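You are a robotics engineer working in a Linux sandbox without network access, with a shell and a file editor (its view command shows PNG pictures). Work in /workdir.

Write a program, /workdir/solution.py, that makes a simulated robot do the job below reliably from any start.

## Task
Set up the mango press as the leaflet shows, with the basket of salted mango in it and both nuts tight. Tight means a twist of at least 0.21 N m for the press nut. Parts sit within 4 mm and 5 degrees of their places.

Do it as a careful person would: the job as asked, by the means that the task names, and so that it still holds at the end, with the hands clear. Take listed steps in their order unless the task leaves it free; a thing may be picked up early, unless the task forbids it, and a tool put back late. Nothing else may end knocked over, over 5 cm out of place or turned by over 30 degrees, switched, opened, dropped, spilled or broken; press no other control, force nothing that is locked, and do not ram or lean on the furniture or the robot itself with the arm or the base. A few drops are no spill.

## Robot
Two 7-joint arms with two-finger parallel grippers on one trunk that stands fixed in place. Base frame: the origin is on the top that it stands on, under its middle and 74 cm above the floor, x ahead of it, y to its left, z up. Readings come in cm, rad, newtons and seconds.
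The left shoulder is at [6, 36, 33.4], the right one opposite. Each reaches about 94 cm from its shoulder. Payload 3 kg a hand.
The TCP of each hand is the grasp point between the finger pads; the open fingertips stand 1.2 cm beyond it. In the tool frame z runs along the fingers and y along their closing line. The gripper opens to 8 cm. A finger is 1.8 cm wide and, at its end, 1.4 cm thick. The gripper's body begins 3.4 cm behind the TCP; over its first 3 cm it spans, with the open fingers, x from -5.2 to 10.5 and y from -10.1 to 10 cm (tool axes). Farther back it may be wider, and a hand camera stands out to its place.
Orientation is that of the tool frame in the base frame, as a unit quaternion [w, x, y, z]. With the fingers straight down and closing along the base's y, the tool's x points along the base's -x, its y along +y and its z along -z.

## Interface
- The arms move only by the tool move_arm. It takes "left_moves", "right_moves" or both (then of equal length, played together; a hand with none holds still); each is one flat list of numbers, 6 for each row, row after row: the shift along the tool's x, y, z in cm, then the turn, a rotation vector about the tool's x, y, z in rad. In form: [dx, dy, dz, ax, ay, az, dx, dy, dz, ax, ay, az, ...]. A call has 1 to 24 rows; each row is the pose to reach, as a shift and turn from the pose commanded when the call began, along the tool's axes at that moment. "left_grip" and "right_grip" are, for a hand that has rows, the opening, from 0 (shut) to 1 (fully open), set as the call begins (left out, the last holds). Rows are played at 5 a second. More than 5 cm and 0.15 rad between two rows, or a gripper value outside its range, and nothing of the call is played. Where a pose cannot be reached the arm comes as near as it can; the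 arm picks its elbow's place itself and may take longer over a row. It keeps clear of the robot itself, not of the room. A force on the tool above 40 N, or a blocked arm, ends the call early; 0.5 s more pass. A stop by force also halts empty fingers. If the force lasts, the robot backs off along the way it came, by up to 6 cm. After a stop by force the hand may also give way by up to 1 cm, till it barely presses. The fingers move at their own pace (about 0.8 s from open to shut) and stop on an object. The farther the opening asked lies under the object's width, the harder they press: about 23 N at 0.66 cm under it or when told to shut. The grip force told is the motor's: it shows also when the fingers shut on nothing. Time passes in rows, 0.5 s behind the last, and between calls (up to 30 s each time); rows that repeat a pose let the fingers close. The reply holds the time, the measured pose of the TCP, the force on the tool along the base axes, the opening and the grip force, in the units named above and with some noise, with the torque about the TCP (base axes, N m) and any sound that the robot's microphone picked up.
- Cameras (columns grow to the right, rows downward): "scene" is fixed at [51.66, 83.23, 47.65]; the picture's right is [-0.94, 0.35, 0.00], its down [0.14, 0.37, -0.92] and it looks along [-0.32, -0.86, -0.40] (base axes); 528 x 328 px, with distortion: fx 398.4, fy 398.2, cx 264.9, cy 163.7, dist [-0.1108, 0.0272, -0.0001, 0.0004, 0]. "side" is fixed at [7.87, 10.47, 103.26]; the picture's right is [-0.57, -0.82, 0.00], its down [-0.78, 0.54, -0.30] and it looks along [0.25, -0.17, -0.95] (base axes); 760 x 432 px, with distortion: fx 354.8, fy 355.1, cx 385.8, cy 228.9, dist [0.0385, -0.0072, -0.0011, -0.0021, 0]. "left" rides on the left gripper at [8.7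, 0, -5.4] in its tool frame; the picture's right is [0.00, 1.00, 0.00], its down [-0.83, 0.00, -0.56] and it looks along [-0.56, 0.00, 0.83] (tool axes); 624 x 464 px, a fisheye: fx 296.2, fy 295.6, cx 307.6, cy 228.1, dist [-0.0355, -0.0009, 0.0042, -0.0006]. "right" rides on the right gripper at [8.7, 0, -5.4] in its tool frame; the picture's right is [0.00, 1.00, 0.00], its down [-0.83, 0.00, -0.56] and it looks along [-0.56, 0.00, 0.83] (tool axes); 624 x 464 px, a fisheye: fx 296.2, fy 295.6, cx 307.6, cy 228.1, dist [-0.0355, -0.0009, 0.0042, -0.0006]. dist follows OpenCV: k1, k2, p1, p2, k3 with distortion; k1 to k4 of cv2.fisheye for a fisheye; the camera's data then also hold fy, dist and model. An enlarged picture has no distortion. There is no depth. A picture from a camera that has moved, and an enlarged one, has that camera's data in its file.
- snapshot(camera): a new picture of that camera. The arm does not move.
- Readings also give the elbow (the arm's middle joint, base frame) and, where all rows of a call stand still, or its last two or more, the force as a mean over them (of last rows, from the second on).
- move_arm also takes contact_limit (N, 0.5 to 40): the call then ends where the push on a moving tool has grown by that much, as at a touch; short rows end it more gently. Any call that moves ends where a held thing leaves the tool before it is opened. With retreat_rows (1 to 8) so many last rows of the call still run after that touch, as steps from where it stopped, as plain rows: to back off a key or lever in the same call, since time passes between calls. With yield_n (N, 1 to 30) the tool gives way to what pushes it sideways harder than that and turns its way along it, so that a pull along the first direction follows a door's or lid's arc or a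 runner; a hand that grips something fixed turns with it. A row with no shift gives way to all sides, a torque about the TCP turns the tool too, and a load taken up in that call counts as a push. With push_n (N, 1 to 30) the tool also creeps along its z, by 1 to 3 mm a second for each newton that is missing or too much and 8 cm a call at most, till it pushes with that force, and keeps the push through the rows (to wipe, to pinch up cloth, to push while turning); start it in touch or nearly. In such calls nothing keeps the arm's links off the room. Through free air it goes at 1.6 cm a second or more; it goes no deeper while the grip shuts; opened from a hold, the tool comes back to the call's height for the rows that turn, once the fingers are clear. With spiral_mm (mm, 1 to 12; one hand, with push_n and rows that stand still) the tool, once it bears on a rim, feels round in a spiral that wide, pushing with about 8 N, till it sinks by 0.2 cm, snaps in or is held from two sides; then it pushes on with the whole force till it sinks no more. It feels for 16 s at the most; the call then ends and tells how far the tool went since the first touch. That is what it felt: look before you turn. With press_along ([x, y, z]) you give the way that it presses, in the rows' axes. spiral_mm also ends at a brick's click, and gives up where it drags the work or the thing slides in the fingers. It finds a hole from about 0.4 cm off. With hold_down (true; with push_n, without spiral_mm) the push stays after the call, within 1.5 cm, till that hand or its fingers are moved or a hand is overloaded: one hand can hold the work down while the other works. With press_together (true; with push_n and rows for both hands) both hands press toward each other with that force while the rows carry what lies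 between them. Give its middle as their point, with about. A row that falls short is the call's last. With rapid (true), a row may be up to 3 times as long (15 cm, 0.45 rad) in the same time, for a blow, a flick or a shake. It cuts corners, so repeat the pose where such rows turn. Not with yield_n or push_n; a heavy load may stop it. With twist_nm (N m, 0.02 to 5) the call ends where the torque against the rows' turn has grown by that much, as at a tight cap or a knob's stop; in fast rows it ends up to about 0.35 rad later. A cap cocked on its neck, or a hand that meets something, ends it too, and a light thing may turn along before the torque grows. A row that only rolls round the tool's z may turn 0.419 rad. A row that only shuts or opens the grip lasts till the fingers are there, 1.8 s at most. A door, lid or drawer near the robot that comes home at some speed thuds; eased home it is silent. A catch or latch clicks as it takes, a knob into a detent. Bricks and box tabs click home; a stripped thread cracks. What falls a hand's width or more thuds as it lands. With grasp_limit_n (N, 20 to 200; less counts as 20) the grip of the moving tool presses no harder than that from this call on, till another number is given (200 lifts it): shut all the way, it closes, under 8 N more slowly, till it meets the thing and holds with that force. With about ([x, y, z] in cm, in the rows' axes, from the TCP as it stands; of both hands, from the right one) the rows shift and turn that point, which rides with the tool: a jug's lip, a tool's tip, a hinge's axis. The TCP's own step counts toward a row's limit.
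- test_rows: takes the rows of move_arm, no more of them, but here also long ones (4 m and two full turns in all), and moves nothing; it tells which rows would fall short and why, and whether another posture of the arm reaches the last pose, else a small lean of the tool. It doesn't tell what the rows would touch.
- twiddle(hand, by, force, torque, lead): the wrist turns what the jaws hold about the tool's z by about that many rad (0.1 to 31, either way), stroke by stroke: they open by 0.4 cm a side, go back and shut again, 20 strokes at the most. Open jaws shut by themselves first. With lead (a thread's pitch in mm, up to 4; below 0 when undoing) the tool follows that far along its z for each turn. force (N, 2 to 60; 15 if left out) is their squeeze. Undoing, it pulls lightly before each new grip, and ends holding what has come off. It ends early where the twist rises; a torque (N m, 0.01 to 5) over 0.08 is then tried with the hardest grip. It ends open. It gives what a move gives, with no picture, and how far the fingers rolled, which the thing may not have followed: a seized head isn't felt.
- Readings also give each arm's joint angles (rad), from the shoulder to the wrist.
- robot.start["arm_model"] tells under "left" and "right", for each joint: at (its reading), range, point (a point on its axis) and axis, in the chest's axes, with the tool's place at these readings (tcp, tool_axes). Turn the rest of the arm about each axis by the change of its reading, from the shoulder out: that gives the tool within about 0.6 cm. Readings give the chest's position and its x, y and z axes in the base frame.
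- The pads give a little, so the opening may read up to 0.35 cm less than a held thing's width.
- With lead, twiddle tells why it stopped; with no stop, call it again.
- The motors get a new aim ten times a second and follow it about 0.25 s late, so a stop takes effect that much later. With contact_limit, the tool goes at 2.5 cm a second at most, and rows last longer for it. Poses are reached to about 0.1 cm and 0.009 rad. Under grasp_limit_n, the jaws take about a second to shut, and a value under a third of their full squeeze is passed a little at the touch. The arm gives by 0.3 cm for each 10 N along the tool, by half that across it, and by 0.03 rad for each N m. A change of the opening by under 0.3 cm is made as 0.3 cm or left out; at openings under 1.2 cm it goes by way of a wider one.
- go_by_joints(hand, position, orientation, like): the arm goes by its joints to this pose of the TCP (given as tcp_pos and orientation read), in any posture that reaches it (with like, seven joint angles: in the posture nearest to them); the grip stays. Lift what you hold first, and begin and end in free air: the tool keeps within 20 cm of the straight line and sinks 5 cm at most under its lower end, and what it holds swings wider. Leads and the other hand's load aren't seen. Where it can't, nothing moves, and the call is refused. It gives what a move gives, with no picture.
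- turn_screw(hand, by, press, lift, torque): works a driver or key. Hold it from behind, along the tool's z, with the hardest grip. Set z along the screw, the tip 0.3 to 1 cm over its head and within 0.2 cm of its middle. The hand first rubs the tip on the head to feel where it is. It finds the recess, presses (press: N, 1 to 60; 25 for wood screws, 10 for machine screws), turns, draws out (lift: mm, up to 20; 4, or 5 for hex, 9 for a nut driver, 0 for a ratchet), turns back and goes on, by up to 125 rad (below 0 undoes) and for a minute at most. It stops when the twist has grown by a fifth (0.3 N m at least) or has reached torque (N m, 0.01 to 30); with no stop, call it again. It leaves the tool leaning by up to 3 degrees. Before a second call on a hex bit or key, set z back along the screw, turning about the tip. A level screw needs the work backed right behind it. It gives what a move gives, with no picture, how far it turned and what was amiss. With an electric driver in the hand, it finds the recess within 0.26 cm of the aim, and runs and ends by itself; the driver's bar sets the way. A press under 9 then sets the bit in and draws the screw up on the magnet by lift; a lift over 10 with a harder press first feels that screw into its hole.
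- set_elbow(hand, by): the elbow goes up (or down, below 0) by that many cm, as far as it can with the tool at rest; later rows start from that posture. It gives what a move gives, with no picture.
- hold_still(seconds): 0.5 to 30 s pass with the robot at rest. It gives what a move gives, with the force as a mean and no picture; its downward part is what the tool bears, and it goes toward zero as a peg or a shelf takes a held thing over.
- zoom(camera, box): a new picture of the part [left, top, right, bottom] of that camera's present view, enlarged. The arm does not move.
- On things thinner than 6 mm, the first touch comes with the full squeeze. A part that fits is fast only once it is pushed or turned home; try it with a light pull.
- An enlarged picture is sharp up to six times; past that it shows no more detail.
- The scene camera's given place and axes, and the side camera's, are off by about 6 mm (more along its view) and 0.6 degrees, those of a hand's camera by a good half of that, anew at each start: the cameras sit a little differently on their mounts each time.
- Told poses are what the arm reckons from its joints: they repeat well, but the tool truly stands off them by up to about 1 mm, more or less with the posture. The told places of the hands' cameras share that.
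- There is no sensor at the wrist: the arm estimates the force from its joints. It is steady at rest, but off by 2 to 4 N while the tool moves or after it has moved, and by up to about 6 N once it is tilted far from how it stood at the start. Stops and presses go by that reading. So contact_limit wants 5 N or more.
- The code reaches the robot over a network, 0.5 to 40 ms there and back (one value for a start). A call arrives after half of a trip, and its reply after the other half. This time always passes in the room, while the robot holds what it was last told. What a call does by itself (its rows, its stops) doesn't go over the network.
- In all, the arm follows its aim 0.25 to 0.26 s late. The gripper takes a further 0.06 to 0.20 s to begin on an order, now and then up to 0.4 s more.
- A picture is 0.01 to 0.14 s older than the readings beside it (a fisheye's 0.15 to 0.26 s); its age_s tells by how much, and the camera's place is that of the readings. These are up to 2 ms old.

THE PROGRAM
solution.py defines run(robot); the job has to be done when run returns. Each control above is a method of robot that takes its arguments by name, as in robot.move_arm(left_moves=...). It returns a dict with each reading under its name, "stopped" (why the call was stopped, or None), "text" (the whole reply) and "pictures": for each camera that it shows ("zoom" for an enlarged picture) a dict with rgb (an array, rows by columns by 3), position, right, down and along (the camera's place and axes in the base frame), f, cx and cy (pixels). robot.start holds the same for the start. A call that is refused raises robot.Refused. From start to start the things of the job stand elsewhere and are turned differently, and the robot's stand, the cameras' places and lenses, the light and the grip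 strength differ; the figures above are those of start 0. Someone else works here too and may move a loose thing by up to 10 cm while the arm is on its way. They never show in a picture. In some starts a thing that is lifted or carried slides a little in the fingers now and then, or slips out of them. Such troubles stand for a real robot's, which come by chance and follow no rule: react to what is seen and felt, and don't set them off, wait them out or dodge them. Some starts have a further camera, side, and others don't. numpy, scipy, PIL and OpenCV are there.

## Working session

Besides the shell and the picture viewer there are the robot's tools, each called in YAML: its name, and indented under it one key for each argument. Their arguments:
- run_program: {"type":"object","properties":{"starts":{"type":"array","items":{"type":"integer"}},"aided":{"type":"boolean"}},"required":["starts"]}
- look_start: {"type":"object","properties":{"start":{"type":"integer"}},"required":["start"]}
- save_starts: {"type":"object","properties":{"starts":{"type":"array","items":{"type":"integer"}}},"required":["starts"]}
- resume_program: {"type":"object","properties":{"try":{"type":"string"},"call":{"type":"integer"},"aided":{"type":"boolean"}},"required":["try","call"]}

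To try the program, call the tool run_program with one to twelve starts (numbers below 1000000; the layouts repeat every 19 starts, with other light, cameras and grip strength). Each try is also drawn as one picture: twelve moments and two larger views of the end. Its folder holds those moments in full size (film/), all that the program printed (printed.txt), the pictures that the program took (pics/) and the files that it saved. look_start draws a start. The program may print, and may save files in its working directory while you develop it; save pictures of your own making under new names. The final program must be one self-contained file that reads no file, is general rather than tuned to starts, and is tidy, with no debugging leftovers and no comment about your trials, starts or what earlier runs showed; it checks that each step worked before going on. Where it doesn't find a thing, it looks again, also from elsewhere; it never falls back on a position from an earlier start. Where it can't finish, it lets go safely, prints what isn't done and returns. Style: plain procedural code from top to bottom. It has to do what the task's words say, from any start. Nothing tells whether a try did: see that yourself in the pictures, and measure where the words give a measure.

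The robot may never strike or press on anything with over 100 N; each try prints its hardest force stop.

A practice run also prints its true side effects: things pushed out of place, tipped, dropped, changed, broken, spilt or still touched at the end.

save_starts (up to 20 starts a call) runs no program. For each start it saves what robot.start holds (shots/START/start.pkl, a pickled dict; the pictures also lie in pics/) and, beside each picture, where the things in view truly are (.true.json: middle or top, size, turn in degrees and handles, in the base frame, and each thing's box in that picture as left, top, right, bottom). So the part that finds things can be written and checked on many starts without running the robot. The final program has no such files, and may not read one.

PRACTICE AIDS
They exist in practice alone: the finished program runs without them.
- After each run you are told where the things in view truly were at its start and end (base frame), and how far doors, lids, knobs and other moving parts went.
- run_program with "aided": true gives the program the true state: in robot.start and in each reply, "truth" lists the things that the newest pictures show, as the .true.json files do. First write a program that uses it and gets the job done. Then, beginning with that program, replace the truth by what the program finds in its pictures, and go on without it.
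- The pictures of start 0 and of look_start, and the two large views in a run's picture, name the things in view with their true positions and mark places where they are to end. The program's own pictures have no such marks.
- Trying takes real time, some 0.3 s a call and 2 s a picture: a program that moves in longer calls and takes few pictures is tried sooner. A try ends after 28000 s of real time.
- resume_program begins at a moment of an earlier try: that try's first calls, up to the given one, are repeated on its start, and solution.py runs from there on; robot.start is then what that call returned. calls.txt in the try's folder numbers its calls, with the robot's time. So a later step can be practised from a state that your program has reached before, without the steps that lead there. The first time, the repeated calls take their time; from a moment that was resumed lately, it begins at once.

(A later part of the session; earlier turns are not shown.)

```bash
cd /workdir; ls
```

```text
a.png
a.txt
b.png
b.txt
col.pkl
ds.py
explore5.py
final_v1.py
final_v2.py
final_v3.py
final_v4.py
layouts.pkl
lib0.py
m.png
m2.png
meas.py
mk.sh
mkt.sh
mont.py
mounts.pkl
o1.txt
o2.txt
pics
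plancheck.py
probe.py
rep.sh
runs
seat.pkl
shots
solution.py
src
src_old
src_v2
src_v2f
src_v3
src_v4
start0
sub.py
t_102.py
t_107.py
t_80.py
t_axis.py
t_bar.py
t_base.py
t_bias.py
t_blk.py
t_cal.py
t_col.py
t_col2.py
t_col3.py
t_col4.py
t_col5.py
t_col6.py
t_det.py
t_det2.py
t_dims.py
t_el.py
t_ev.py
t_fall.py
t_fall2.py
t_held.py
t_hue.py
t_lo.py
t_lyfp.py
t_map.py
t_ov.py
t_plan.py
t_plan2.py
t_plan3.py
t_press.py
t_prof.py
t_proj.py
t_reg.py
t_seat.py
t_set.py
t_sh.py
t_show.py
t_sup.py
t_sv.py
t_tilt.py
t_up.py
t_up2.py
t_w.py
tbl.py
un.py
```

```bash
cd /workdir && sed -n 1,330p solution.py
```

```text
"""Sets up the mango press: dish, basket, plate, block, bar, then both nuts tight.

The hand cameras find each thing by laying a model of its edges on the picture. A part is
measured again before the grasp, in the fingers, and on its seat; what went wrong is redone.

Lengths are in cm, angles in rad, poses are 4 x 4 matrices in the base frame.
A part's frame lies in the middle of its foot, with z up.
"""
from itertools import product
from types import SimpleNamespace as Record

import cv2
import numpy as np
from scipy.spatial.transform import Rotation

DEG = np.pi / 180
HANDS = ("left", "right")
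SIDE = {"left": 1, "right": -1}
SHOULDER = {"left": np.array([6.0, 36.0, 33.4]), "right": np.array([6.0, -36.0, 33.4])}
FLIP = np.diag([-1.0, 1.0, -1.0, 1.0])  # a tool that points straight down
WRIST = 20.7  # from the grasp point back to the wrist
ROWS = 24  # of one call, at the most
TRAVEL = 21.0  # a height at which the empty hand clears the press
SURE = 0.35  # the least merit of a fit that counts as seen
FELL_SHORT = "the arm fell short"

BOARD_TOP = 0.8
POST = 7.8  # from the middle of the bed to each post
POST_TOP = 16.5
NUT_SEAT = 15.4
PITCH_MM = 1.25
TIGHT_NM = 0.24  # the 0.21 N m of a tight nut, and a margin for the reading's noise

# A shape is a list of tiers: (x, y, size, bottom, top). The size is a radius or a
# pair of half lengths.
SHAPES = {
    "board": [(0, 0, (12.0, 33.0), 0, 0.8)],
    "bed": [(0, 0, (6.6, 10.8), 0.05, 2.6)]
    + [(0, y, *tier) for y in (-POST, POST) for tier in ((0.8, 2.6, 12.97), (0.4, 12.97, 15.6))],
    "dish": [(0, 0, 5.2, 0.25, 2.57)],
    "basket": [(0, 0, 4.0, 0.05, 6.95)],
    "plate": [(0, 0, 3.6, 0.12, 0.8), (0, 0, 1.1, 0.8, 2.82)],
    "block": [(0, 0, 2.0, 0.05, 4.36), (0, 0, 0.6, 4.4, 5.25)],
    "bar": [(0, 0, (9.8, 1.4), 0, 1.6)],
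    "nut": [(0, 0, 1.47, 0.4, 1.38), (0, 0, 0.88, 0.04, 0.35)],
    "upturned nut": [(0, 0, 1.5, 0.08, 0.92), (0, 0, 0.88, 1.05, 1.36)],
}

# Further edges on the faces: (x, y, size, z).
MARKS = {
    "dish": [(0, 0, 5.0, 2.6)],
    "basket": [(0, 0, 3.75, 7.0)],
    "plate": [(0, 0, 0.9, 3.0)],
    "block": [(0, 0, 0.4, 5.4), (0, 0, 1.18, 0.04)],
    "bar": [(-POST, 0, 0.55, 1.6), (0, 0, 0.7, 1.6), (POST, 0, 0.55, 1.6)],
    "nut": [(0, 0, 0.42, 1.38), (0, 0, 0.5, 0.04)],
    "upturned nut": [(0, 0, 0.5, 1.36)],
}

# The colour seen from above, with the board as white: the ranges of its hue (degrees from red)
# and of its saturation.
GREY, BROWN, BRASS = ((-180, 180), (0, 0.14)), ((10, 52), (0.12, 2)), ((66, 100), (0.2, 2))
TINTS = {"board": ((-180, 180), (0, 0.45)), "bed": GREY, "dish": GREY, "basket": ((72, 150), (0.14, 2)),
         "plate": ((52, 69), (0.2, 2)), "block": BROWN, "bar": BROWN, "nut": BRASS, "upturned nut": BRASS}

# How each part is taken and set down.
#   grip: height of the grasp point over its foot
#   width: of the part between the pads
#   offsets: of its middle from the grasp point, along the tool's x and y
#   leans, yaw_step: the leans of the hand and the step between its yaws at the pick, in degrees
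#   yaws: of the hand at the press, in degrees
#   entry, seat: height of its foot where it meets the press and where it comes to rest
PARTS = {
    "dish": Record(height=2.6, grip=2.1, width=0.3, offsets=[(0, 5.1), (0, -5.1)],
                   leans=(0,), yaw_step=15, yaws=(-105, -90, -75, 75, 90, 105), entry=3.4, seat=2.9),
    "basket": Record(height=7.0, grip=6.5, width=0.3, offsets=[(0, 3.88), (0, -3.88)],
                     leans=(0,), yaw_step=15, yaws=(-105, -90, -75, 75, 90, 105), entry=4.6, seat=3.3),
    "plate": Record(height=3.0, grip=2.5, width=2.2, offsets=[(0, 0)],
                    leans=(0, -10, 10, -20, 20), yaw_step=15, yaws=(-130, -50, 50, 130), entry=10.3, seat=8.5),
    "block": Record(height=5.4, grip=3.6, width=4.0, offsets=[(0, 0)],
                    leans=(0, -12, 12, -24, 24), yaw_step=15, yaws=(-130, -50, 50, 130), entry=11.5, seat=9.3),
    "bar": Record(height=1.6, grip=1.4, width=2.8, offsets=[(0, 0), (-3, 0), (3, 0)],
                  leans=(0, -8, 8, -14, 14), yaw_step=180, yaws=(-90, 90), entry=POST_TOP, seat=13.8),
    "nut": Record(height=1.4, grip=1.35, width=2.9, offsets=[(0, 0)],
                  leans=range(-30, 21, 10), yaw_step=5, yaws=range(-180, 180, 30), entry=POST_TOP, seat=16.1),
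}
NUT = PARTS["nut"]

# The parts that may topple and roll: each tilt at which they can come to rest, and the sweep that
# tips them from there to their next one or lets them drop onto their feet, in degrees.
FALLEN = {"plate": {90: 45, 141: 72, 180: 39}, "block": {90: 62, 148: 58}, "nut": {90: 32}}


class Trouble(Exception):
    """A step cannot be finished."""


# ---------------------------------------------------------------- geometry

def frame(x=0.0, y=0.0, z=0.0, yaw=0.0):
    c, s = np.cos(yaw), np.sin(yaw)
    return np.array([[c, -s, 0, x], [s, c, 0, y], [0, 0, 1, z], [0, 0, 0, 1]])


def nudge(shift_and_turn):
    pose = frame(*shift_and_turn[:3])
    pose[:3, :3] = Rotation.from_rotvec(shift_and_turn[3:]).as_matrix()
    return pose


def pitch(angle):
    return nudge([0, 0, 0, 0, angle, 0])


def inverse(pose):
    return np.linalg.inv(pose)


def apply(pose, points):
    return points @ pose[:3, :3].T + pose[:3, 3]


def turn_of(pose):
    return Rotation.from_matrix(pose[:3, :3]).as_rotvec()


def yaw_of(pose):
    return np.arctan2(pose[1, 0], pose[0, 0])


def tilt_of(pose):
    return np.arccos(min(1.0, abs(pose[2, 2])))


def has_fallen(pose):
    return pose[2, 2] < 0.5


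def wrap(angle):
    return (angle + np.pi) % (2 * np.pi) - np.pi


def apart(a, b):
    """Level distance between two poses."""
    return np.linalg.norm(a[:2, 3] - b[:2, 3])


def at_height(pose, z):
    return frame(z=z - pose[2, 3]) @ pose


def drawn_back(pose, z):
    """The tool's pose, moved to that height along its own axis, or straight up if it leans far."""
    return pose @ frame(z=(z - pose[2, 3]) / pose[2, 2]) if tilt_of(pose) < 35 * DEG else at_height(pose, z)


def outline(size, spacing):
    """Points round a circle or a rectangle, and their outward normals."""
    if np.isscalar(size):
        count = 4 * max(3, round(np.pi * size / 2 / spacing))
        angles = (np.arange(count) + 0.5) * 2 * np.pi / count
        normals = np.stack([np.cos(angles), np.sin(angles), 0 * angles], -1)
        return size * normals, normals
    points, normals = [], []
    for axis in (0, 1):
        count = max(3, round(2 * size[1 - axis] / spacing))
        for sign in (-1, 1):
            normal = sign * np.eye(3)[axis]
            for along in ((np.arange(count) + 0.5) * 2 / count - 1) * size[1 - axis]:
                points.append(size[axis] * normal + along * np.eye(3)[1 - axis])
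                normals.append(normal)
    return np.array(points), np.array(normals)


def lowest(name, pose):
    """The height of the part's lowest point at this pose."""
    return min(apply(pose, outline(size, 0.5)[0] + [x, y, z])[:, 2].min()
               for x, y, size, bottom, top in SHAPES[name] for z in (bottom, top))


# ---------------------------------------------------------------- moving the arms

def call(job, control, **arguments):
    """Gives the robot's reply and keeps its readings. A refused call counts as stopped."""
    try:
        reply = getattr(job.robot, control)(**arguments)
    except job.robot.Refused as refusal:
        return {"stopped": f"{control} was refused ({refusal})"}
    if "left_tcp_pos" in reply:
        job.readings = reply
    return reply


def tool(job, hand):
    w, x, y, z = job.readings[hand + "_orientation"]
    pose = frame(*job.readings[hand + "_tcp_pos"])
    pose[:3, :3] = Rotation.from_quat([x, y, z, w]).as_matrix()
    return pose


def opening(job, hand):
    return job.readings[hand + "_opening"]


def azimuth(hand, pose):
    x, y = pose[:2, 3] - SHOULDER[hand][:2]
    return np.arctan2(y, x)


def wrist_turn(hand, pose):
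    """How far the last joint stands from the middle of its range at this pose."""
    return wrap(yaw_of(pose @ FLIP) - azimuth(hand, pose) + SIDE[hand] * 45 * DEG)


def upright_joints(hand, pose):
    """The joint angles that reach this pose with the elbow straight up."""
    out = np.linalg.norm(pose[:2, 3] - SHOULDER[hand][:2]) - 8.8
    up = pose[2, 3] + WRIST - SHOULDER[hand][2]
    span = np.hypot(out, up)
    lean = np.arctan2(out, up) - np.arccos(np.clip((span ** 2 - 476) / (65.4 * span), -1, 1))
    bend = np.arccos(np.clip((span ** 2 - 2614) / 2570, -1, 1))
    shoulder, elbow = lean - 0.255, bend + 0.467
    return [-SIDE[hand] * azimuth(hand, pose), shoulder, 0.0, elbow, 0.0, np.pi - shoulder - elbow,
            SIDE[hand] * wrist_turn(hand, pose) - 45 * DEG]


def between(hand, start, goal, step, turn_step=0.13):
    """Poses along the straight way, turning the way that the wrist's range allows."""
    spin = (azimuth(hand, goal) + wrist_turn(hand, goal)
            - azimuth(hand, start) - wrist_turn(hand, start))
    lean = turn_of(frame(yaw=-spin) @ goal @ inverse(start))
    shift = goal[:3, 3] - start[:3, 3]
    count = 1 + int(max(np.linalg.norm(shift) / step, (abs(spin) + np.linalg.norm(lean)) / turn_step))
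    poses = []
    for t in np.arange(1, count + 1) / count:
        pose = frame(yaw=t * spin) @ nudge(np.r_[0, 0, 0, t * lean]) @ start
        pose[:3, 3] = start[:3, 3] + t * shift
        poses.append(pose)
    return poses


def rows_for(start, poses):
    """The poses as rows for move_arm, counted from the start."""
    rows, last = [], np.zeros(3)
    for pose in poses:
        relative = inverse(start) @ pose
        turn = turn_of(relative)
        if np.linalg.norm(turn - last) > np.pi:
            turn = turn - 2 * np.pi * turn / np.linalg.norm(turn)
        rows += [float(value) for value in (*relative[:3, 3], *turn)]
        last = turn
    return rows


def play(job, hand, poses, **options):
    """Runs through the poses in one call; tells why the arm stopped early, or None."""
    return call(job, "move_arm", **{hand + "_moves": rows_for(tool(job, hand), poses)}, **options)["stopped"]


def move(job, hand, goal, step=3.0, **options):
    """Goes straight to the goal; tells why the arm stopped early, or None."""
    for _ in range(6):
        poses = between(hand, tool(job, hand), goal, step)
        stopped = play(job, hand, poses[:ROWS], **options)
        if stopped:
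            return stopped
        if len(poses) <= ROWS:
            break
    return FELL_SHORT if np.linalg.norm(tool(job, hand)[:3, 3] - goal[:3, 3]) > 0.7 else None


def roll(job, hand, angle, step=0.41, **options):
    """Turns the hand about its own axis; tells why it stopped early, or None."""
    angles = np.linspace(0, angle, 2 + int(abs(angle) / step))[1:]
    rows = [float(value) for each in angles for value in (0, 0, 0, 0, 0, each)]
    return call(job, "move_arm", **{hand + "_moves": rows}, **options)["stopped"]


def unwind(job, hand):
    """Rolls the hand till its last joint is in the middle of its range."""
    return roll(job, hand, SIDE[hand] * (job.readings[hand + "_joint angles"][6] + 45 * DEG))


def settle(job, hand, goal):
    """Takes out what is left of the error after a move."""
    for _ in range(3):
        error = inverse(tool(job, hand)) @ goal
        if np.linalg.norm(error[:3, 3]) < 0.03 and np.linalg.norm(turn_of(error)) < 0.003:
            break
        stopped = move(job, hand, goal, step=0.5)
        if stopped:
            return stopped
    return None


def set_jaws(job, hand, width, force=200):
    """Opens or shuts the fingers with that force at the most. Fingers that halt while opening are told again."""
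    order = {hand + "_moves": [0.0] * 6, hand + "_grip": float(np.clip(width / 8, 0, 1))}
    for _ in range(2):
        call(job, "move_arm", grasp_limit_n=force, **order)
        if opening(job, hand) > width - 0.4:
            break


def rise(job, hand, z, step=2.0):
    """Draws the hand back along its fingers to that height, or else straight up, unless it is there already."""
    here = tool(job, hand)
    stopped = move(job, hand, drawn_back(here, z), step) if here[2, 3] < z - 0.5 else None
    return move(job, hand, at_height(here, z), step) if stopped == FELL_SHORT else stopped


def swing_to(job, hand, goal, posture):
    """Goes to the goal by the joints, into the posture nearest to this one."""
    x, y, z, w = Rotation.from_matrix(goal[:3, :3]).as_quat().tolist()
    return call(job, "go_by_joints", hand=hand, position=goal[:3, 3].tolist(), orientation=[w, x, y, z],
                like=[float(angle) for angle in posture])["stopped"]


def elbow_astray(job, hand):
    """Whether the upper arm is twisted, so that the elbow would swing far out as the arm draws back."""
    way = azimuth(hand, tool(job, hand) @ frame(z=-WRIST))
    x, y, _ = job.readings[hand + "_elbow"] - SHOULDER[hand]
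    swing = max(abs(y * np.cos(way) - x * np.sin(way)), 16 * abs(job.readings[hand + "_joint angles"][2]))
    return swing > (4 if hand == "right" else 10)


def straighten_elbow(job, hand):
    """Brings the elbow upright, with the hand high enough to sink a little on the way."""
    stopped = rise(job, hand, TRAVEL + 6)
    if not stopped and swing_to(job, hand, tool(job, hand), upright_joints(hand, tool(job, hand))):
```

```bash
cd /workdir && sed -n 330,720p solution.py
```

```text
    if not stopped and swing_to(job, hand, tool(job, hand), upright_joints(hand, tool(job, hand))):
        return call(job, "set_elbow", hand=hand, by=20)["stopped"]
    return stopped


def travel(job, hand, goal):
    """Takes the empty hand over the press to a pose in free air, in legs that keep the elbow in check.

    Where the arm cannot follow the straight way, it goes by its joints.
    """
    stopped = rise(job, hand, TRAVEL)
    for _ in range(12):
        if not stopped and elbow_astray(job, hand):
            stopped = straighten_elbow(job, hand)
        poses = between(hand, tool(job, hand), goal, 3.5)
        leg = 4 if elbow_astray(job, hand) else 8
        if stopped or len(poses) <= leg:
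            break
        stopped = play(job, hand, poses[:min(len(poses) - 3, leg)])
    stopped = stopped or move(job, hand, goal, 3.5)
    if stopped == FELL_SHORT and tool(job, hand)[2, 3] > TRAVEL - 1:
        above = at_height(goal, max(goal[2, 3], TRAVEL + 6))
        stopped = swing_to(job, hand, above, upright_joints(hand, above)) or move(job, hand, goal)
    return stopped


def must(stopped, doing):
    if stopped:
        raise Trouble(f"while {doing}: {stopped.split(';')[0]}")


def pointing_down(x, y, z, yaw):
    return frame(x, y, z, yaw) @ FLIP


def aside(hand):
    return pointing_down(58, 26 * SIDE[hand], 39, 0)


def other(hand):
    return "left" if hand == "right" else "right"


# ---------------------------------------------------------------- planning

def carry_height(name):
    return max(TRAVEL, POST_TOP + 2.0 + PARTS[name].grip)


def free_width(part):
    return min(part.width + 2.0, 8.0)


def obstacles(job, but=None):
    """Points on all that the hand has to keep clear of: the parts, the leaflet and the robot's mast."""
    things = [("bed", job.bed)] + job.loose + [(name, job.bed @ pose) for name, pose in job.built]
    points = [apply(pose, outline(size, 0.5)[0] + [x, y, z])
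              for name, pose in things if pose is not but
              for x, y, size, bottom, top in SHAPES[name] for z in np.arange(top, bottom, -3)]
    if but is not None and but[2, 3] < BOARD_TOP / 2:
        points.append(apply(job.board, outline(SHAPES["board"][0][2], 0.5)[0] + [0, 0, BOARD_TOP]))
    y, z = (grid.ravel() for grid in np.meshgrid(np.arange(-36.0, 37), np.arange(0.0, 27)))
    leaflet = apply(job.board, np.stack([12.8 + 0.53 * z, y, z], -1))
    mast = [outline(size, 0.5)[0] + [0, 0, z] for size, z in ((5.8, 6), ((7.8, 2.4), 12), (2.0, 20), (2.0, 30))]
    return np.vstack(points + mast + [leaflet])


def clearance(hand, pose, width, points):
    """The least gap between those points and the hand and wrist at this pose."""
    in_hand = apply(inverse(pose), points)
    in_arm = apply(frame(yaw=azimuth(hand, pose) - yaw_of(pose @ FLIP)), in_hand)
    in_finger = np.where([False, True, False], np.abs(in_hand) - width / 2, in_hand)
    # Each piece: its range in x and in y, a rounding, and how far it reaches along z.
    pieces = [
        (in_finger, (-0.9, 0.9), (-1.0, 1.4), 0, 1.2),
        (in_finger, (-1.2, 1.2), (-1.0, 2.8), 0, -0.6),
        (in_hand, (-2.6, 2.6), (-10.2, 10.2), 0, -3.4),
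        (in_hand, (0.0, 10.6), (-1.7, 1.7), 0, -3.4),
        (in_hand, (-5.3, 0.0), (-1.7, 1.7), 0, -4.5),
        (in_hand, (0.0, 0.0), (0.0, 4.2), 5.0, -9.0),
        (in_arm, (0.0, 10.0), (-3.0, 3.0), 5.5, -15.0),
    ]
    gaps = []
    for local, (x0, x1), (y0, y1), rounding, low in pieces:
        beyond = np.maximum(np.maximum([x0, y0] - local[:, :2], local[:, :2] - [x1, y1]), 0)
        gaps.append(np.maximum(np.linalg.norm(beyond, axis=1) - rounding, local[:, 2] - low).min())
    return min(gaps)


def clears_wall(job, hand, pose):
    """Neither the right elbow nor the wrist may come near the wall beside the table."""
    wrist = pose @ frame(z=-WRIST)
    lean = 32.7 * np.sin(upright_joints(hand, frame(z=-WRIST) @ wrist)[1] + 0.255)
    elbow = SHOULDER[hand][1] + lean * np.sin(azimuth(hand, wrist))
    return hand == "left" or min(elbow, wrist[1, 3]) > job.board[1, 3] - 48.5


def in_reach(job, hand, waypoints):
    """Whether the hand can go through these poses from where it is."""
    start = last = tool(job, hand)
    if last[2, 3] < TRAVEL - 0.5:
        waypoints = [drawn_back(last, TRAVEL)] + waypoints
    poses = []
    for pose in waypoints:
        if abs(wrist_turn(hand, pose)) > 155 * DEG:
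            return False
        if not all(clears_wall(job, hand, on_way) for on_way in between(hand, last, pose, 5.0, 9.0)):
            return False
        poses += between(hand, last, pose, 99.0, 1.5)
        last = pose
    reply = call(job, "test_rows", **{hand + "_moves": rows_for(start, poses)})
    return not reply["stopped"] and "fall short" not in reply["text"]


def awkwardness(hand, pose, width, points):
    """A cost for working at this pose; infinite where the hand has no room."""
    room = clearance(hand, pose, width, points)
    if room < 0.4:
        return np.inf
    distance = np.linalg.norm((pose @ frame(z=-WRIST))[:2, 3] - SHOULDER[hand][:2])
    return (4 / min(room, 3.0) + (wrist_turn(hand, pose) / (100 * DEG)) ** 2
            + max(0, 36 - distance, distance - 66) / 3 + 10 * (distance < 32))


def carries(job, name, place, offsets, seats):
    """The ways to take a part to one of the seats, given in the bed's frame: the hand, its hold and its yaw."""
    part, width, points = PARTS[name], free_width(PARTS[name]), obstacles(job, but=place)
    for hand, (x, y), lean in product(HANDS, offsets, part.leans):
        grip = part.grip + 1.2 * (np.cos(lean * DEG) - 1) + 0.9 * abs(np.sin(lean * DEG))
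        hold = pitch(lean * DEG) @ frame(x, y, grip) @ FLIP
        rests = [job.bed @ seat @ inverse(hold) for seat in seats]
        rest_costs = [awkwardness(hand, rest, width, points[points[:, 2] > rest[2, 3]]) for rest in rests]
        for yaw in np.arange(0, 360, part.yaw_step) * DEG:
            grasp = place @ frame(yaw=yaw) @ inverse(hold)
            cost = awkwardness(hand, grasp, width, points) + x ** 2 / 12 + max(x, 0) / 4 + abs(lean) / 5
            for seat, rest, rest_cost in zip(seats, rests, rest_costs):
                swing = abs(wrap(yaw_of(seat) - yaw - yaw_of(place))) * (3 if name == "bar" else 0.2)
                yield Record(cost=cost + rest_cost + swing, hand=hand, width=part.width, hold=hold,
                             first_hold=hold, grasp=grasp, rest=rest, seat=seat)


def clear_spots(job, points, but=()):
    """The places on the board where a small part has room all round."""
    spots = [job.board @ frame(x, y, BOARD_TOP) for x, y in product((-5, 0, 5), (-27, -22, -17, 17, 22, 27))]
    return [spot for spot in spots if np.linalg.norm(points[:, :2] - spot[:2, 3], axis=1).min() > 5.8
            and all(apart(spot, place) > 3 for place in but)]


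def lay_outs(job, place):
    """The ways to take the bar near an end and lay it in the open. Held so, it would jam on the posts."""
    bar, points = PARTS["bar"], obstacles(job, but=place)
    spots = [spot @ frame(yaw=yaw * DEG) for spot in clear_spots(job, points, but=[place, *job.dead_ends])
             for yaw in range(0, 360, 90) if all(apart(spot, frame(*SHOULDER[hand])) > 22.4 for hand in HANDS)]
    seats = [inverse(job.bed) @ spot for spot in spots
             if (np.abs(apply(inverse(spot), points)[:, :2]) > [11.5, 4.5]).any(1).all()
             and clearance(job.hand, spot @ frame(z=bar.grip) @ FLIP, free_width(bar), points) > 1]
    for way in carries(job, "bar", place, [(x, 0) for x in (-5.5, 5.5, -8, 8)], seats):
        way.spot, way.seat = job.bed @ way.seat, None
        way.cost += 6 + apart(way.spot, place) / 8
        yield way


def shifts(job, name, place, sweep):
    """The ways to take a part to a clear spot and to tip it by the sweep.

    The hand may lean far for this, which the arm does best in its own plane.
    """
    (_, _, radius, bottom, top), points = SHAPES[name][0], obstacles(job, but=place)
    spots = clear_spots(job, points, but=[] if sweep else [place, *job.dead_ends])
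    grip, width = ((bottom + top) / 2, 2 * radius) if has_fallen(place) else (PARTS[name].grip, PARTS[name].width)
    middle, heading = (place @ frame(z=grip))[:3, 3], np.arctan2(place[1, 2], place[0, 2])
    yaws = (0, 180) if tilt_of(place) > 20 * DEG else range(0, 360, 20)
    for hand, yaw, lean in product(HANDS, yaws, range(-20, 51, 10)):
        grasp = pointing_down(*middle, heading + yaw * DEG) @ pitch(lean * DEG) @ frame(z=-0.6)
        last_lean = lean + (sweep if yaw else -sweep)
        askew = abs(lean * np.sin(heading + yaw * DEG - azimuth(hand, grasp)))
        cost = awkwardness(hand, grasp, width + 2, points)
        if cost > 12 or not -22 <= last_lean <= 52 or (sweep and askew > 22):
            continue
        for spot, turn in product(spots, (0, np.pi)):
            rest = pointing_down(*spot[:3, 3], azimuth(hand, spot) + turn) @ pitch(last_lean * DEG)
            rest[2, 3] += BOARD_TOP - lowest(name, rest @ inverse(grasp) @ place)
            laid = rest @ inverse(grasp) @ place
            detour = apart(spot, place) / 4 + abs(wrist_turn(hand, rest) - wrist_turn(hand, grasp)) / 2
            strain = abs(lean) / 15 + askew / 5 + abs(np.linalg.norm(spot[:2, 3] - SHOULDER[hand][:2]) - 55) / 6
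            yield Record(cost=cost + awkwardness(hand, rest, width + 2, points) + detour + strain, hand=hand,
                         width=width, grasp=grasp, rest=rest, seat=None, spot=spot if laid[2, 2] > 0.2 else laid)


def choose(job, name, ways):
    """The handiest of those ways that an arm can follow, or None. Those like one tried in vain come last."""
    ways, height = [way for way in ways if way.cost < np.inf], carry_height(name)
    for way in ways:
        way.name = name
        way.cost += (way.hand != job.hand) / 2
        way.cost += 10 * sum(way.hand == old.hand and np.abs(way.grasp - old.grasp).max() < 0.5 for old in job.tried)
    ways.sort(key=lambda way: way.cost)
    for hand in dict.fromkeys(way.hand for way in ways):
        take_turn(job, hand)
        failed = []
        for way in ways:
            if way.hand != hand or any(pose is way.grasp or pose is way.rest for pose in failed):
                continue
            above = drawn_back(way.grasp, height)
            if not in_reach(job, hand, [above, way.grasp]):
                failed.append(way.grasp)
            elif not in_reach(job, hand, [above, at_height(way.rest, height), way.rest]):
                failed.append(way.rest)
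            else:
                return way
    return None


def make_plan(job, name, place, seat):
    """A way to seat the part, or to stand it up if it has fallen, or at least to bring it into the open.

    Which end of the block is its top shows only against the white board.
    """
    plan = None
    if not has_fallen(place):
        seats = [frame(*seat[:3, 3], yaw * DEG) for yaw in PARTS[name].yaws]
        ways = carries(job, name, place, PARTS[name].offsets, seats)
        plan = choose(job, name, [*ways, *lay_outs(job, place)] if name == "bar" else ways)
    elif name != "block" or ground_under(job, place):
        tilt = min(FALLEN[name], key=lambda tilt: abs(tilt * DEG - np.arccos(max(-1, place[2, 2]))))
        plan = choose(job, name, shifts(job, name, place, FALLEN[name][tilt]))
    if not plan and name in FALLEN:
        plan = choose(job, name, shifts(job, name, place, 0))
    if not plan:
        job.loose = []
        raise Trouble(f"neither hand can get at the {name}")
    return plan


def take_turn(job, hand):
    """Makes this the working hand; the other one waits aside."""
    idle = other(hand)
    if np.linalg.norm(tool(job, idle)[:3, 3] - aside(idle)[:3, 3]) > 1:
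        must(travel(job, idle, aside(idle)), f"taking the {idle} arm aside")
    job.hand = hand


def go_to(job, options):
    """Takes the first hand that can follow its waypoints to the first of them, and names it."""
    for hand, waypoints in options:
        take_turn(job, hand)
        if in_reach(job, hand, waypoints) and not travel(job, hand, waypoints[0]):
            return hand
    return None


# ---------------------------------------------------------------- seeing

def look(job, hand):
    call(job, "hold_still", seconds=0.5)
    picture = call(job, "snapshot", camera=hand)["pictures"][hand]
    return make_view(picture, job.mount[hand], job.white[hand], tool(job, hand), opening(job, hand))


def make_view(picture, mount, white, tool_pose, width):
    """A picture with the camera's true place, a map of its texture and the shape of the hand in it."""
    told = np.eye(4)
    told[:3] = np.column_stack([picture[key] for key in ("right", "down", "along", "position")])
    image = cv2.GaussianBlur(picture["rgb"].astype(np.float32), (0, 0), 0.6)
    slope = [cv2.Sobel(image, -1, *axis) / 8 for axis in ((1, 0), (0, 1))]
    busy = np.sqrt((slope[0] ** 2 + slope[1] ** 2).mean(-1)) / (image.mean(-1) + 25)
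    hand = [(0, 0, (2.6, 10.2), -12.0, -3.4)]
    for sign in (-1, 1):
        hand += [(0, sign * (width / 2 + 0.7), (0.9, 0.7), -0.7, 1.2),
                 (0, sign * (width / 2 + 1.7), (1.1, 1.2), -3.4, -0.6)]
    return Record(lens=picture, image=image, busy=busy, white=white, eye=told @ mount,
                  tool=tool_pose, hand=hand, finds={})


def project(view, points):
    """Where the points show in the fisheye picture."""
    x, y, z = np.moveaxis(apply(inverse(view.eye), points), -1, 0)
    lens, off_axis = view.lens, np.hypot(x, y) + 1e-9
    angle = np.arctan2(off_axis, z)
    scale = angle * np.polyval([*lens["dist"][::-1], 1], np.minimum(angle, 1.3) ** 2) / off_axis
    return np.stack([lens["cx"] + lens["f"] * x * scale, lens["cy"] + lens["fy"] * y * scale], -1)


def sample(image, pixels):
    pixels = pixels.astype(np.float32)
    return cv2.remap(image, pixels[..., 0], pixels[..., 1], cv2.INTER_LINEAR, borderMode=cv2.BORDER_REPLICATE)


def behind(points, eye, tiers, pose, margin):
    """Which of the points this shape hides from the eye."""
    start = apply(inverse(pose), points)
    ray = apply(inverse(pose), eye[:3, 3]) - start + 1e-9
    hidden = np.zeros(start.shape[:-1], bool)
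    for x, y, size, bottom, top in tiers:
        half = np.r_[np.broadcast_to(size, 2), (top - bottom) / 2] + margin
        offset = start - [x, y, (top + bottom) / 2]
        crossings = (-offset - half * np.sign(ray)) / ray, (-offset + half * np.sign(ray)) / ray
        first, last = np.maximum(crossings[0].max(-1), 0), np.minimum(crossings[1].min(-1), 1)
        hit = first < last
        if np.isscalar(size):
            nearest = -(offset * ray)[..., :2].sum(-1) / (ray[..., :2] ** 2).sum(-1)
            closest = offset + np.clip(nearest, first, last)[..., None] * ray
            hit &= np.linalg.norm(closest[..., :2], axis=-1) < half[0]
        hidden |= hit
    return hidden


def in_sight(view, points, screens):
    """Which of the points the picture shows; screens are the things that may hide them."""
    pixels = project(view, points)
    height, width = view.image.shape[:2]
    shown = ((pixels > 4) & (pixels < [width - 5, height - 5])).all(-1)
    shown &= np.linalg.norm(pixels - [width / 2, height / 2], axis=-1) < 0.485 * width
    shown &= ~behind(points, view.eye, view.hand, view.tool, 0.1)
    for name, pose in screens:
        shown &= ~behind(points, view.eye, SHAPES[name], pose, 0.15)
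    return shown


def edges(view, name, pose):
    """Points on the edges that this part turns to the camera, and their directions."""
    camera = apply(inverse(pose), view.eye[:3, 3])
    spacing = np.clip(np.linalg.norm(camera) / 60, 0.15, 0.6)
    points, directions = [], []
    rings = list(MARKS.get(name, []))
    for x, y, size, bottom, top in SHAPES[name]:
        rings += [(x, y, size, bottom), (x, y, size, top)]
        across = camera[:2] - [x, y]
        if np.isscalar(size) and np.linalg.norm(across) > 1.2 * size:
            heights = np.arange(bottom + spacing, top - spacing / 2, spacing)
            for sign in (-1, 1):
                angle = np.arctan2(across[1], across[0]) + sign * np.arccos(size / np.linalg.norm(across))
                points += [(x + size * np.cos(angle), y + size * np.sin(angle), z) for z in heights]
                directions += [(0, 0, 1)] * len(heights)
    for x, y, size, z in rings:
        ring, normals = outline(size, spacing)
        points += list(ring + [x, y, z])
        directions += list(np.cross([0, 0, 1], normals))
    points, directions = np.array(points), np.array(directions)
    shown = ~behind(apply(pose, points), view.eye, SHAPES[name], pose, -0.02)
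    return points[shown], directions[shown]


def edge_marks(view, name, pose_at, guess, screens, reach):
    """Looks across each edge of the model for edges in the picture.

    Gives their offsets in pixels, their strengths, and how the offsets change with the
    numbers that set the pose.
    """
    pose = pose_at(guess)
    points, directions = edges(view, name, pose)
    shown = in_sight(view, apply(pose, points), screens)
    points, directions = points[shown], directions[shown]
    if not shown.any():
        return np.zeros((0, 5)), np.zeros((0, 5)), np.zeros((0, len(guess)))
    pixels = project(view, apply(pose, points))
    along = project(view, apply(pose, points + 0.01 * directions)) - pixels
    along /= np.linalg.norm(along, axis=1, keepdims=True) + 1e-9
    across = along[:, ::-1] * [1, -1]
    slopes = np.stack([((project(view, apply(pose_at(guess + step), points)) - pixels) * across).sum(1)
                       for step in 1e-4 * np.eye(len(guess))], -1) / 1e-4
    offsets = np.arange(-reach - 7, reach + 7.1, 0.5)
    lines = pixels[:, None] + offsets[:, None] * across[:, None]
    colours = np.mean([sample(view.image, lines + step * along[:, None]) for step in (-1.2, 0, 1.2)], 0)
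    change = np.sqrt(((colours[:, 2:] - colours[:, :-2]) ** 2).mean(-1))
    contrast = change / (colours[:, 1:-1].mean(-1) + 25)
    # A true outline is plain on one side at least, which the granite's specks are not.
    busy = cv2.blur(sample(view.busy, lines[:, 1:-1]), (7, 1))
    clutter = np.minimum(busy[:, 3:-23], busy[:, 23:-3])
    before, here, after = change[:, 12:-14], change[:, 13:-13], change[:, 14:-12]
    contrast = contrast[:, 13:-13] * ((here > before) & (here >= after))
    strengths = contrast ** 2 / (contrast ** 2 + 0.02 ** 2 + (2 * clutter) ** 2)
    places = offsets[14:-14] + 0.25 * (after - before) / np.maximum(2 * here - before - after, 1e-6)
    best = np.argsort(-strengths, axis=1)[:, :5]
    return np.take_along_axis(places, best, 1), np.take_along_axis(strengths, best, 1), slopes


def agreement(places, strengths, expected, blur):
    """How well each edge in the picture bears out the offset that is expected of it."""
    return strengths * np.exp(-0.5 * ((places - expected[..., None]) / blur) ** 2)


def fit(sights, spread, reach=8, search=True):
    """The numbers, each about 0 within its spread, that lay the models on the pictures.

    A sight is (view, name, pose as a function of the numbers, screens). Also gives the
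    share of the edges that was found and how many points were in sight.
    """
    spread = np.asarray(spread, float)
    guess = np.zeros(len(spread))
    for reach, blurs in ((reach, np.geomspace(2.5 if search else reach / 2, 1, 8)), (4, (1.0, 0.8, 0.7, 0.7))):
```

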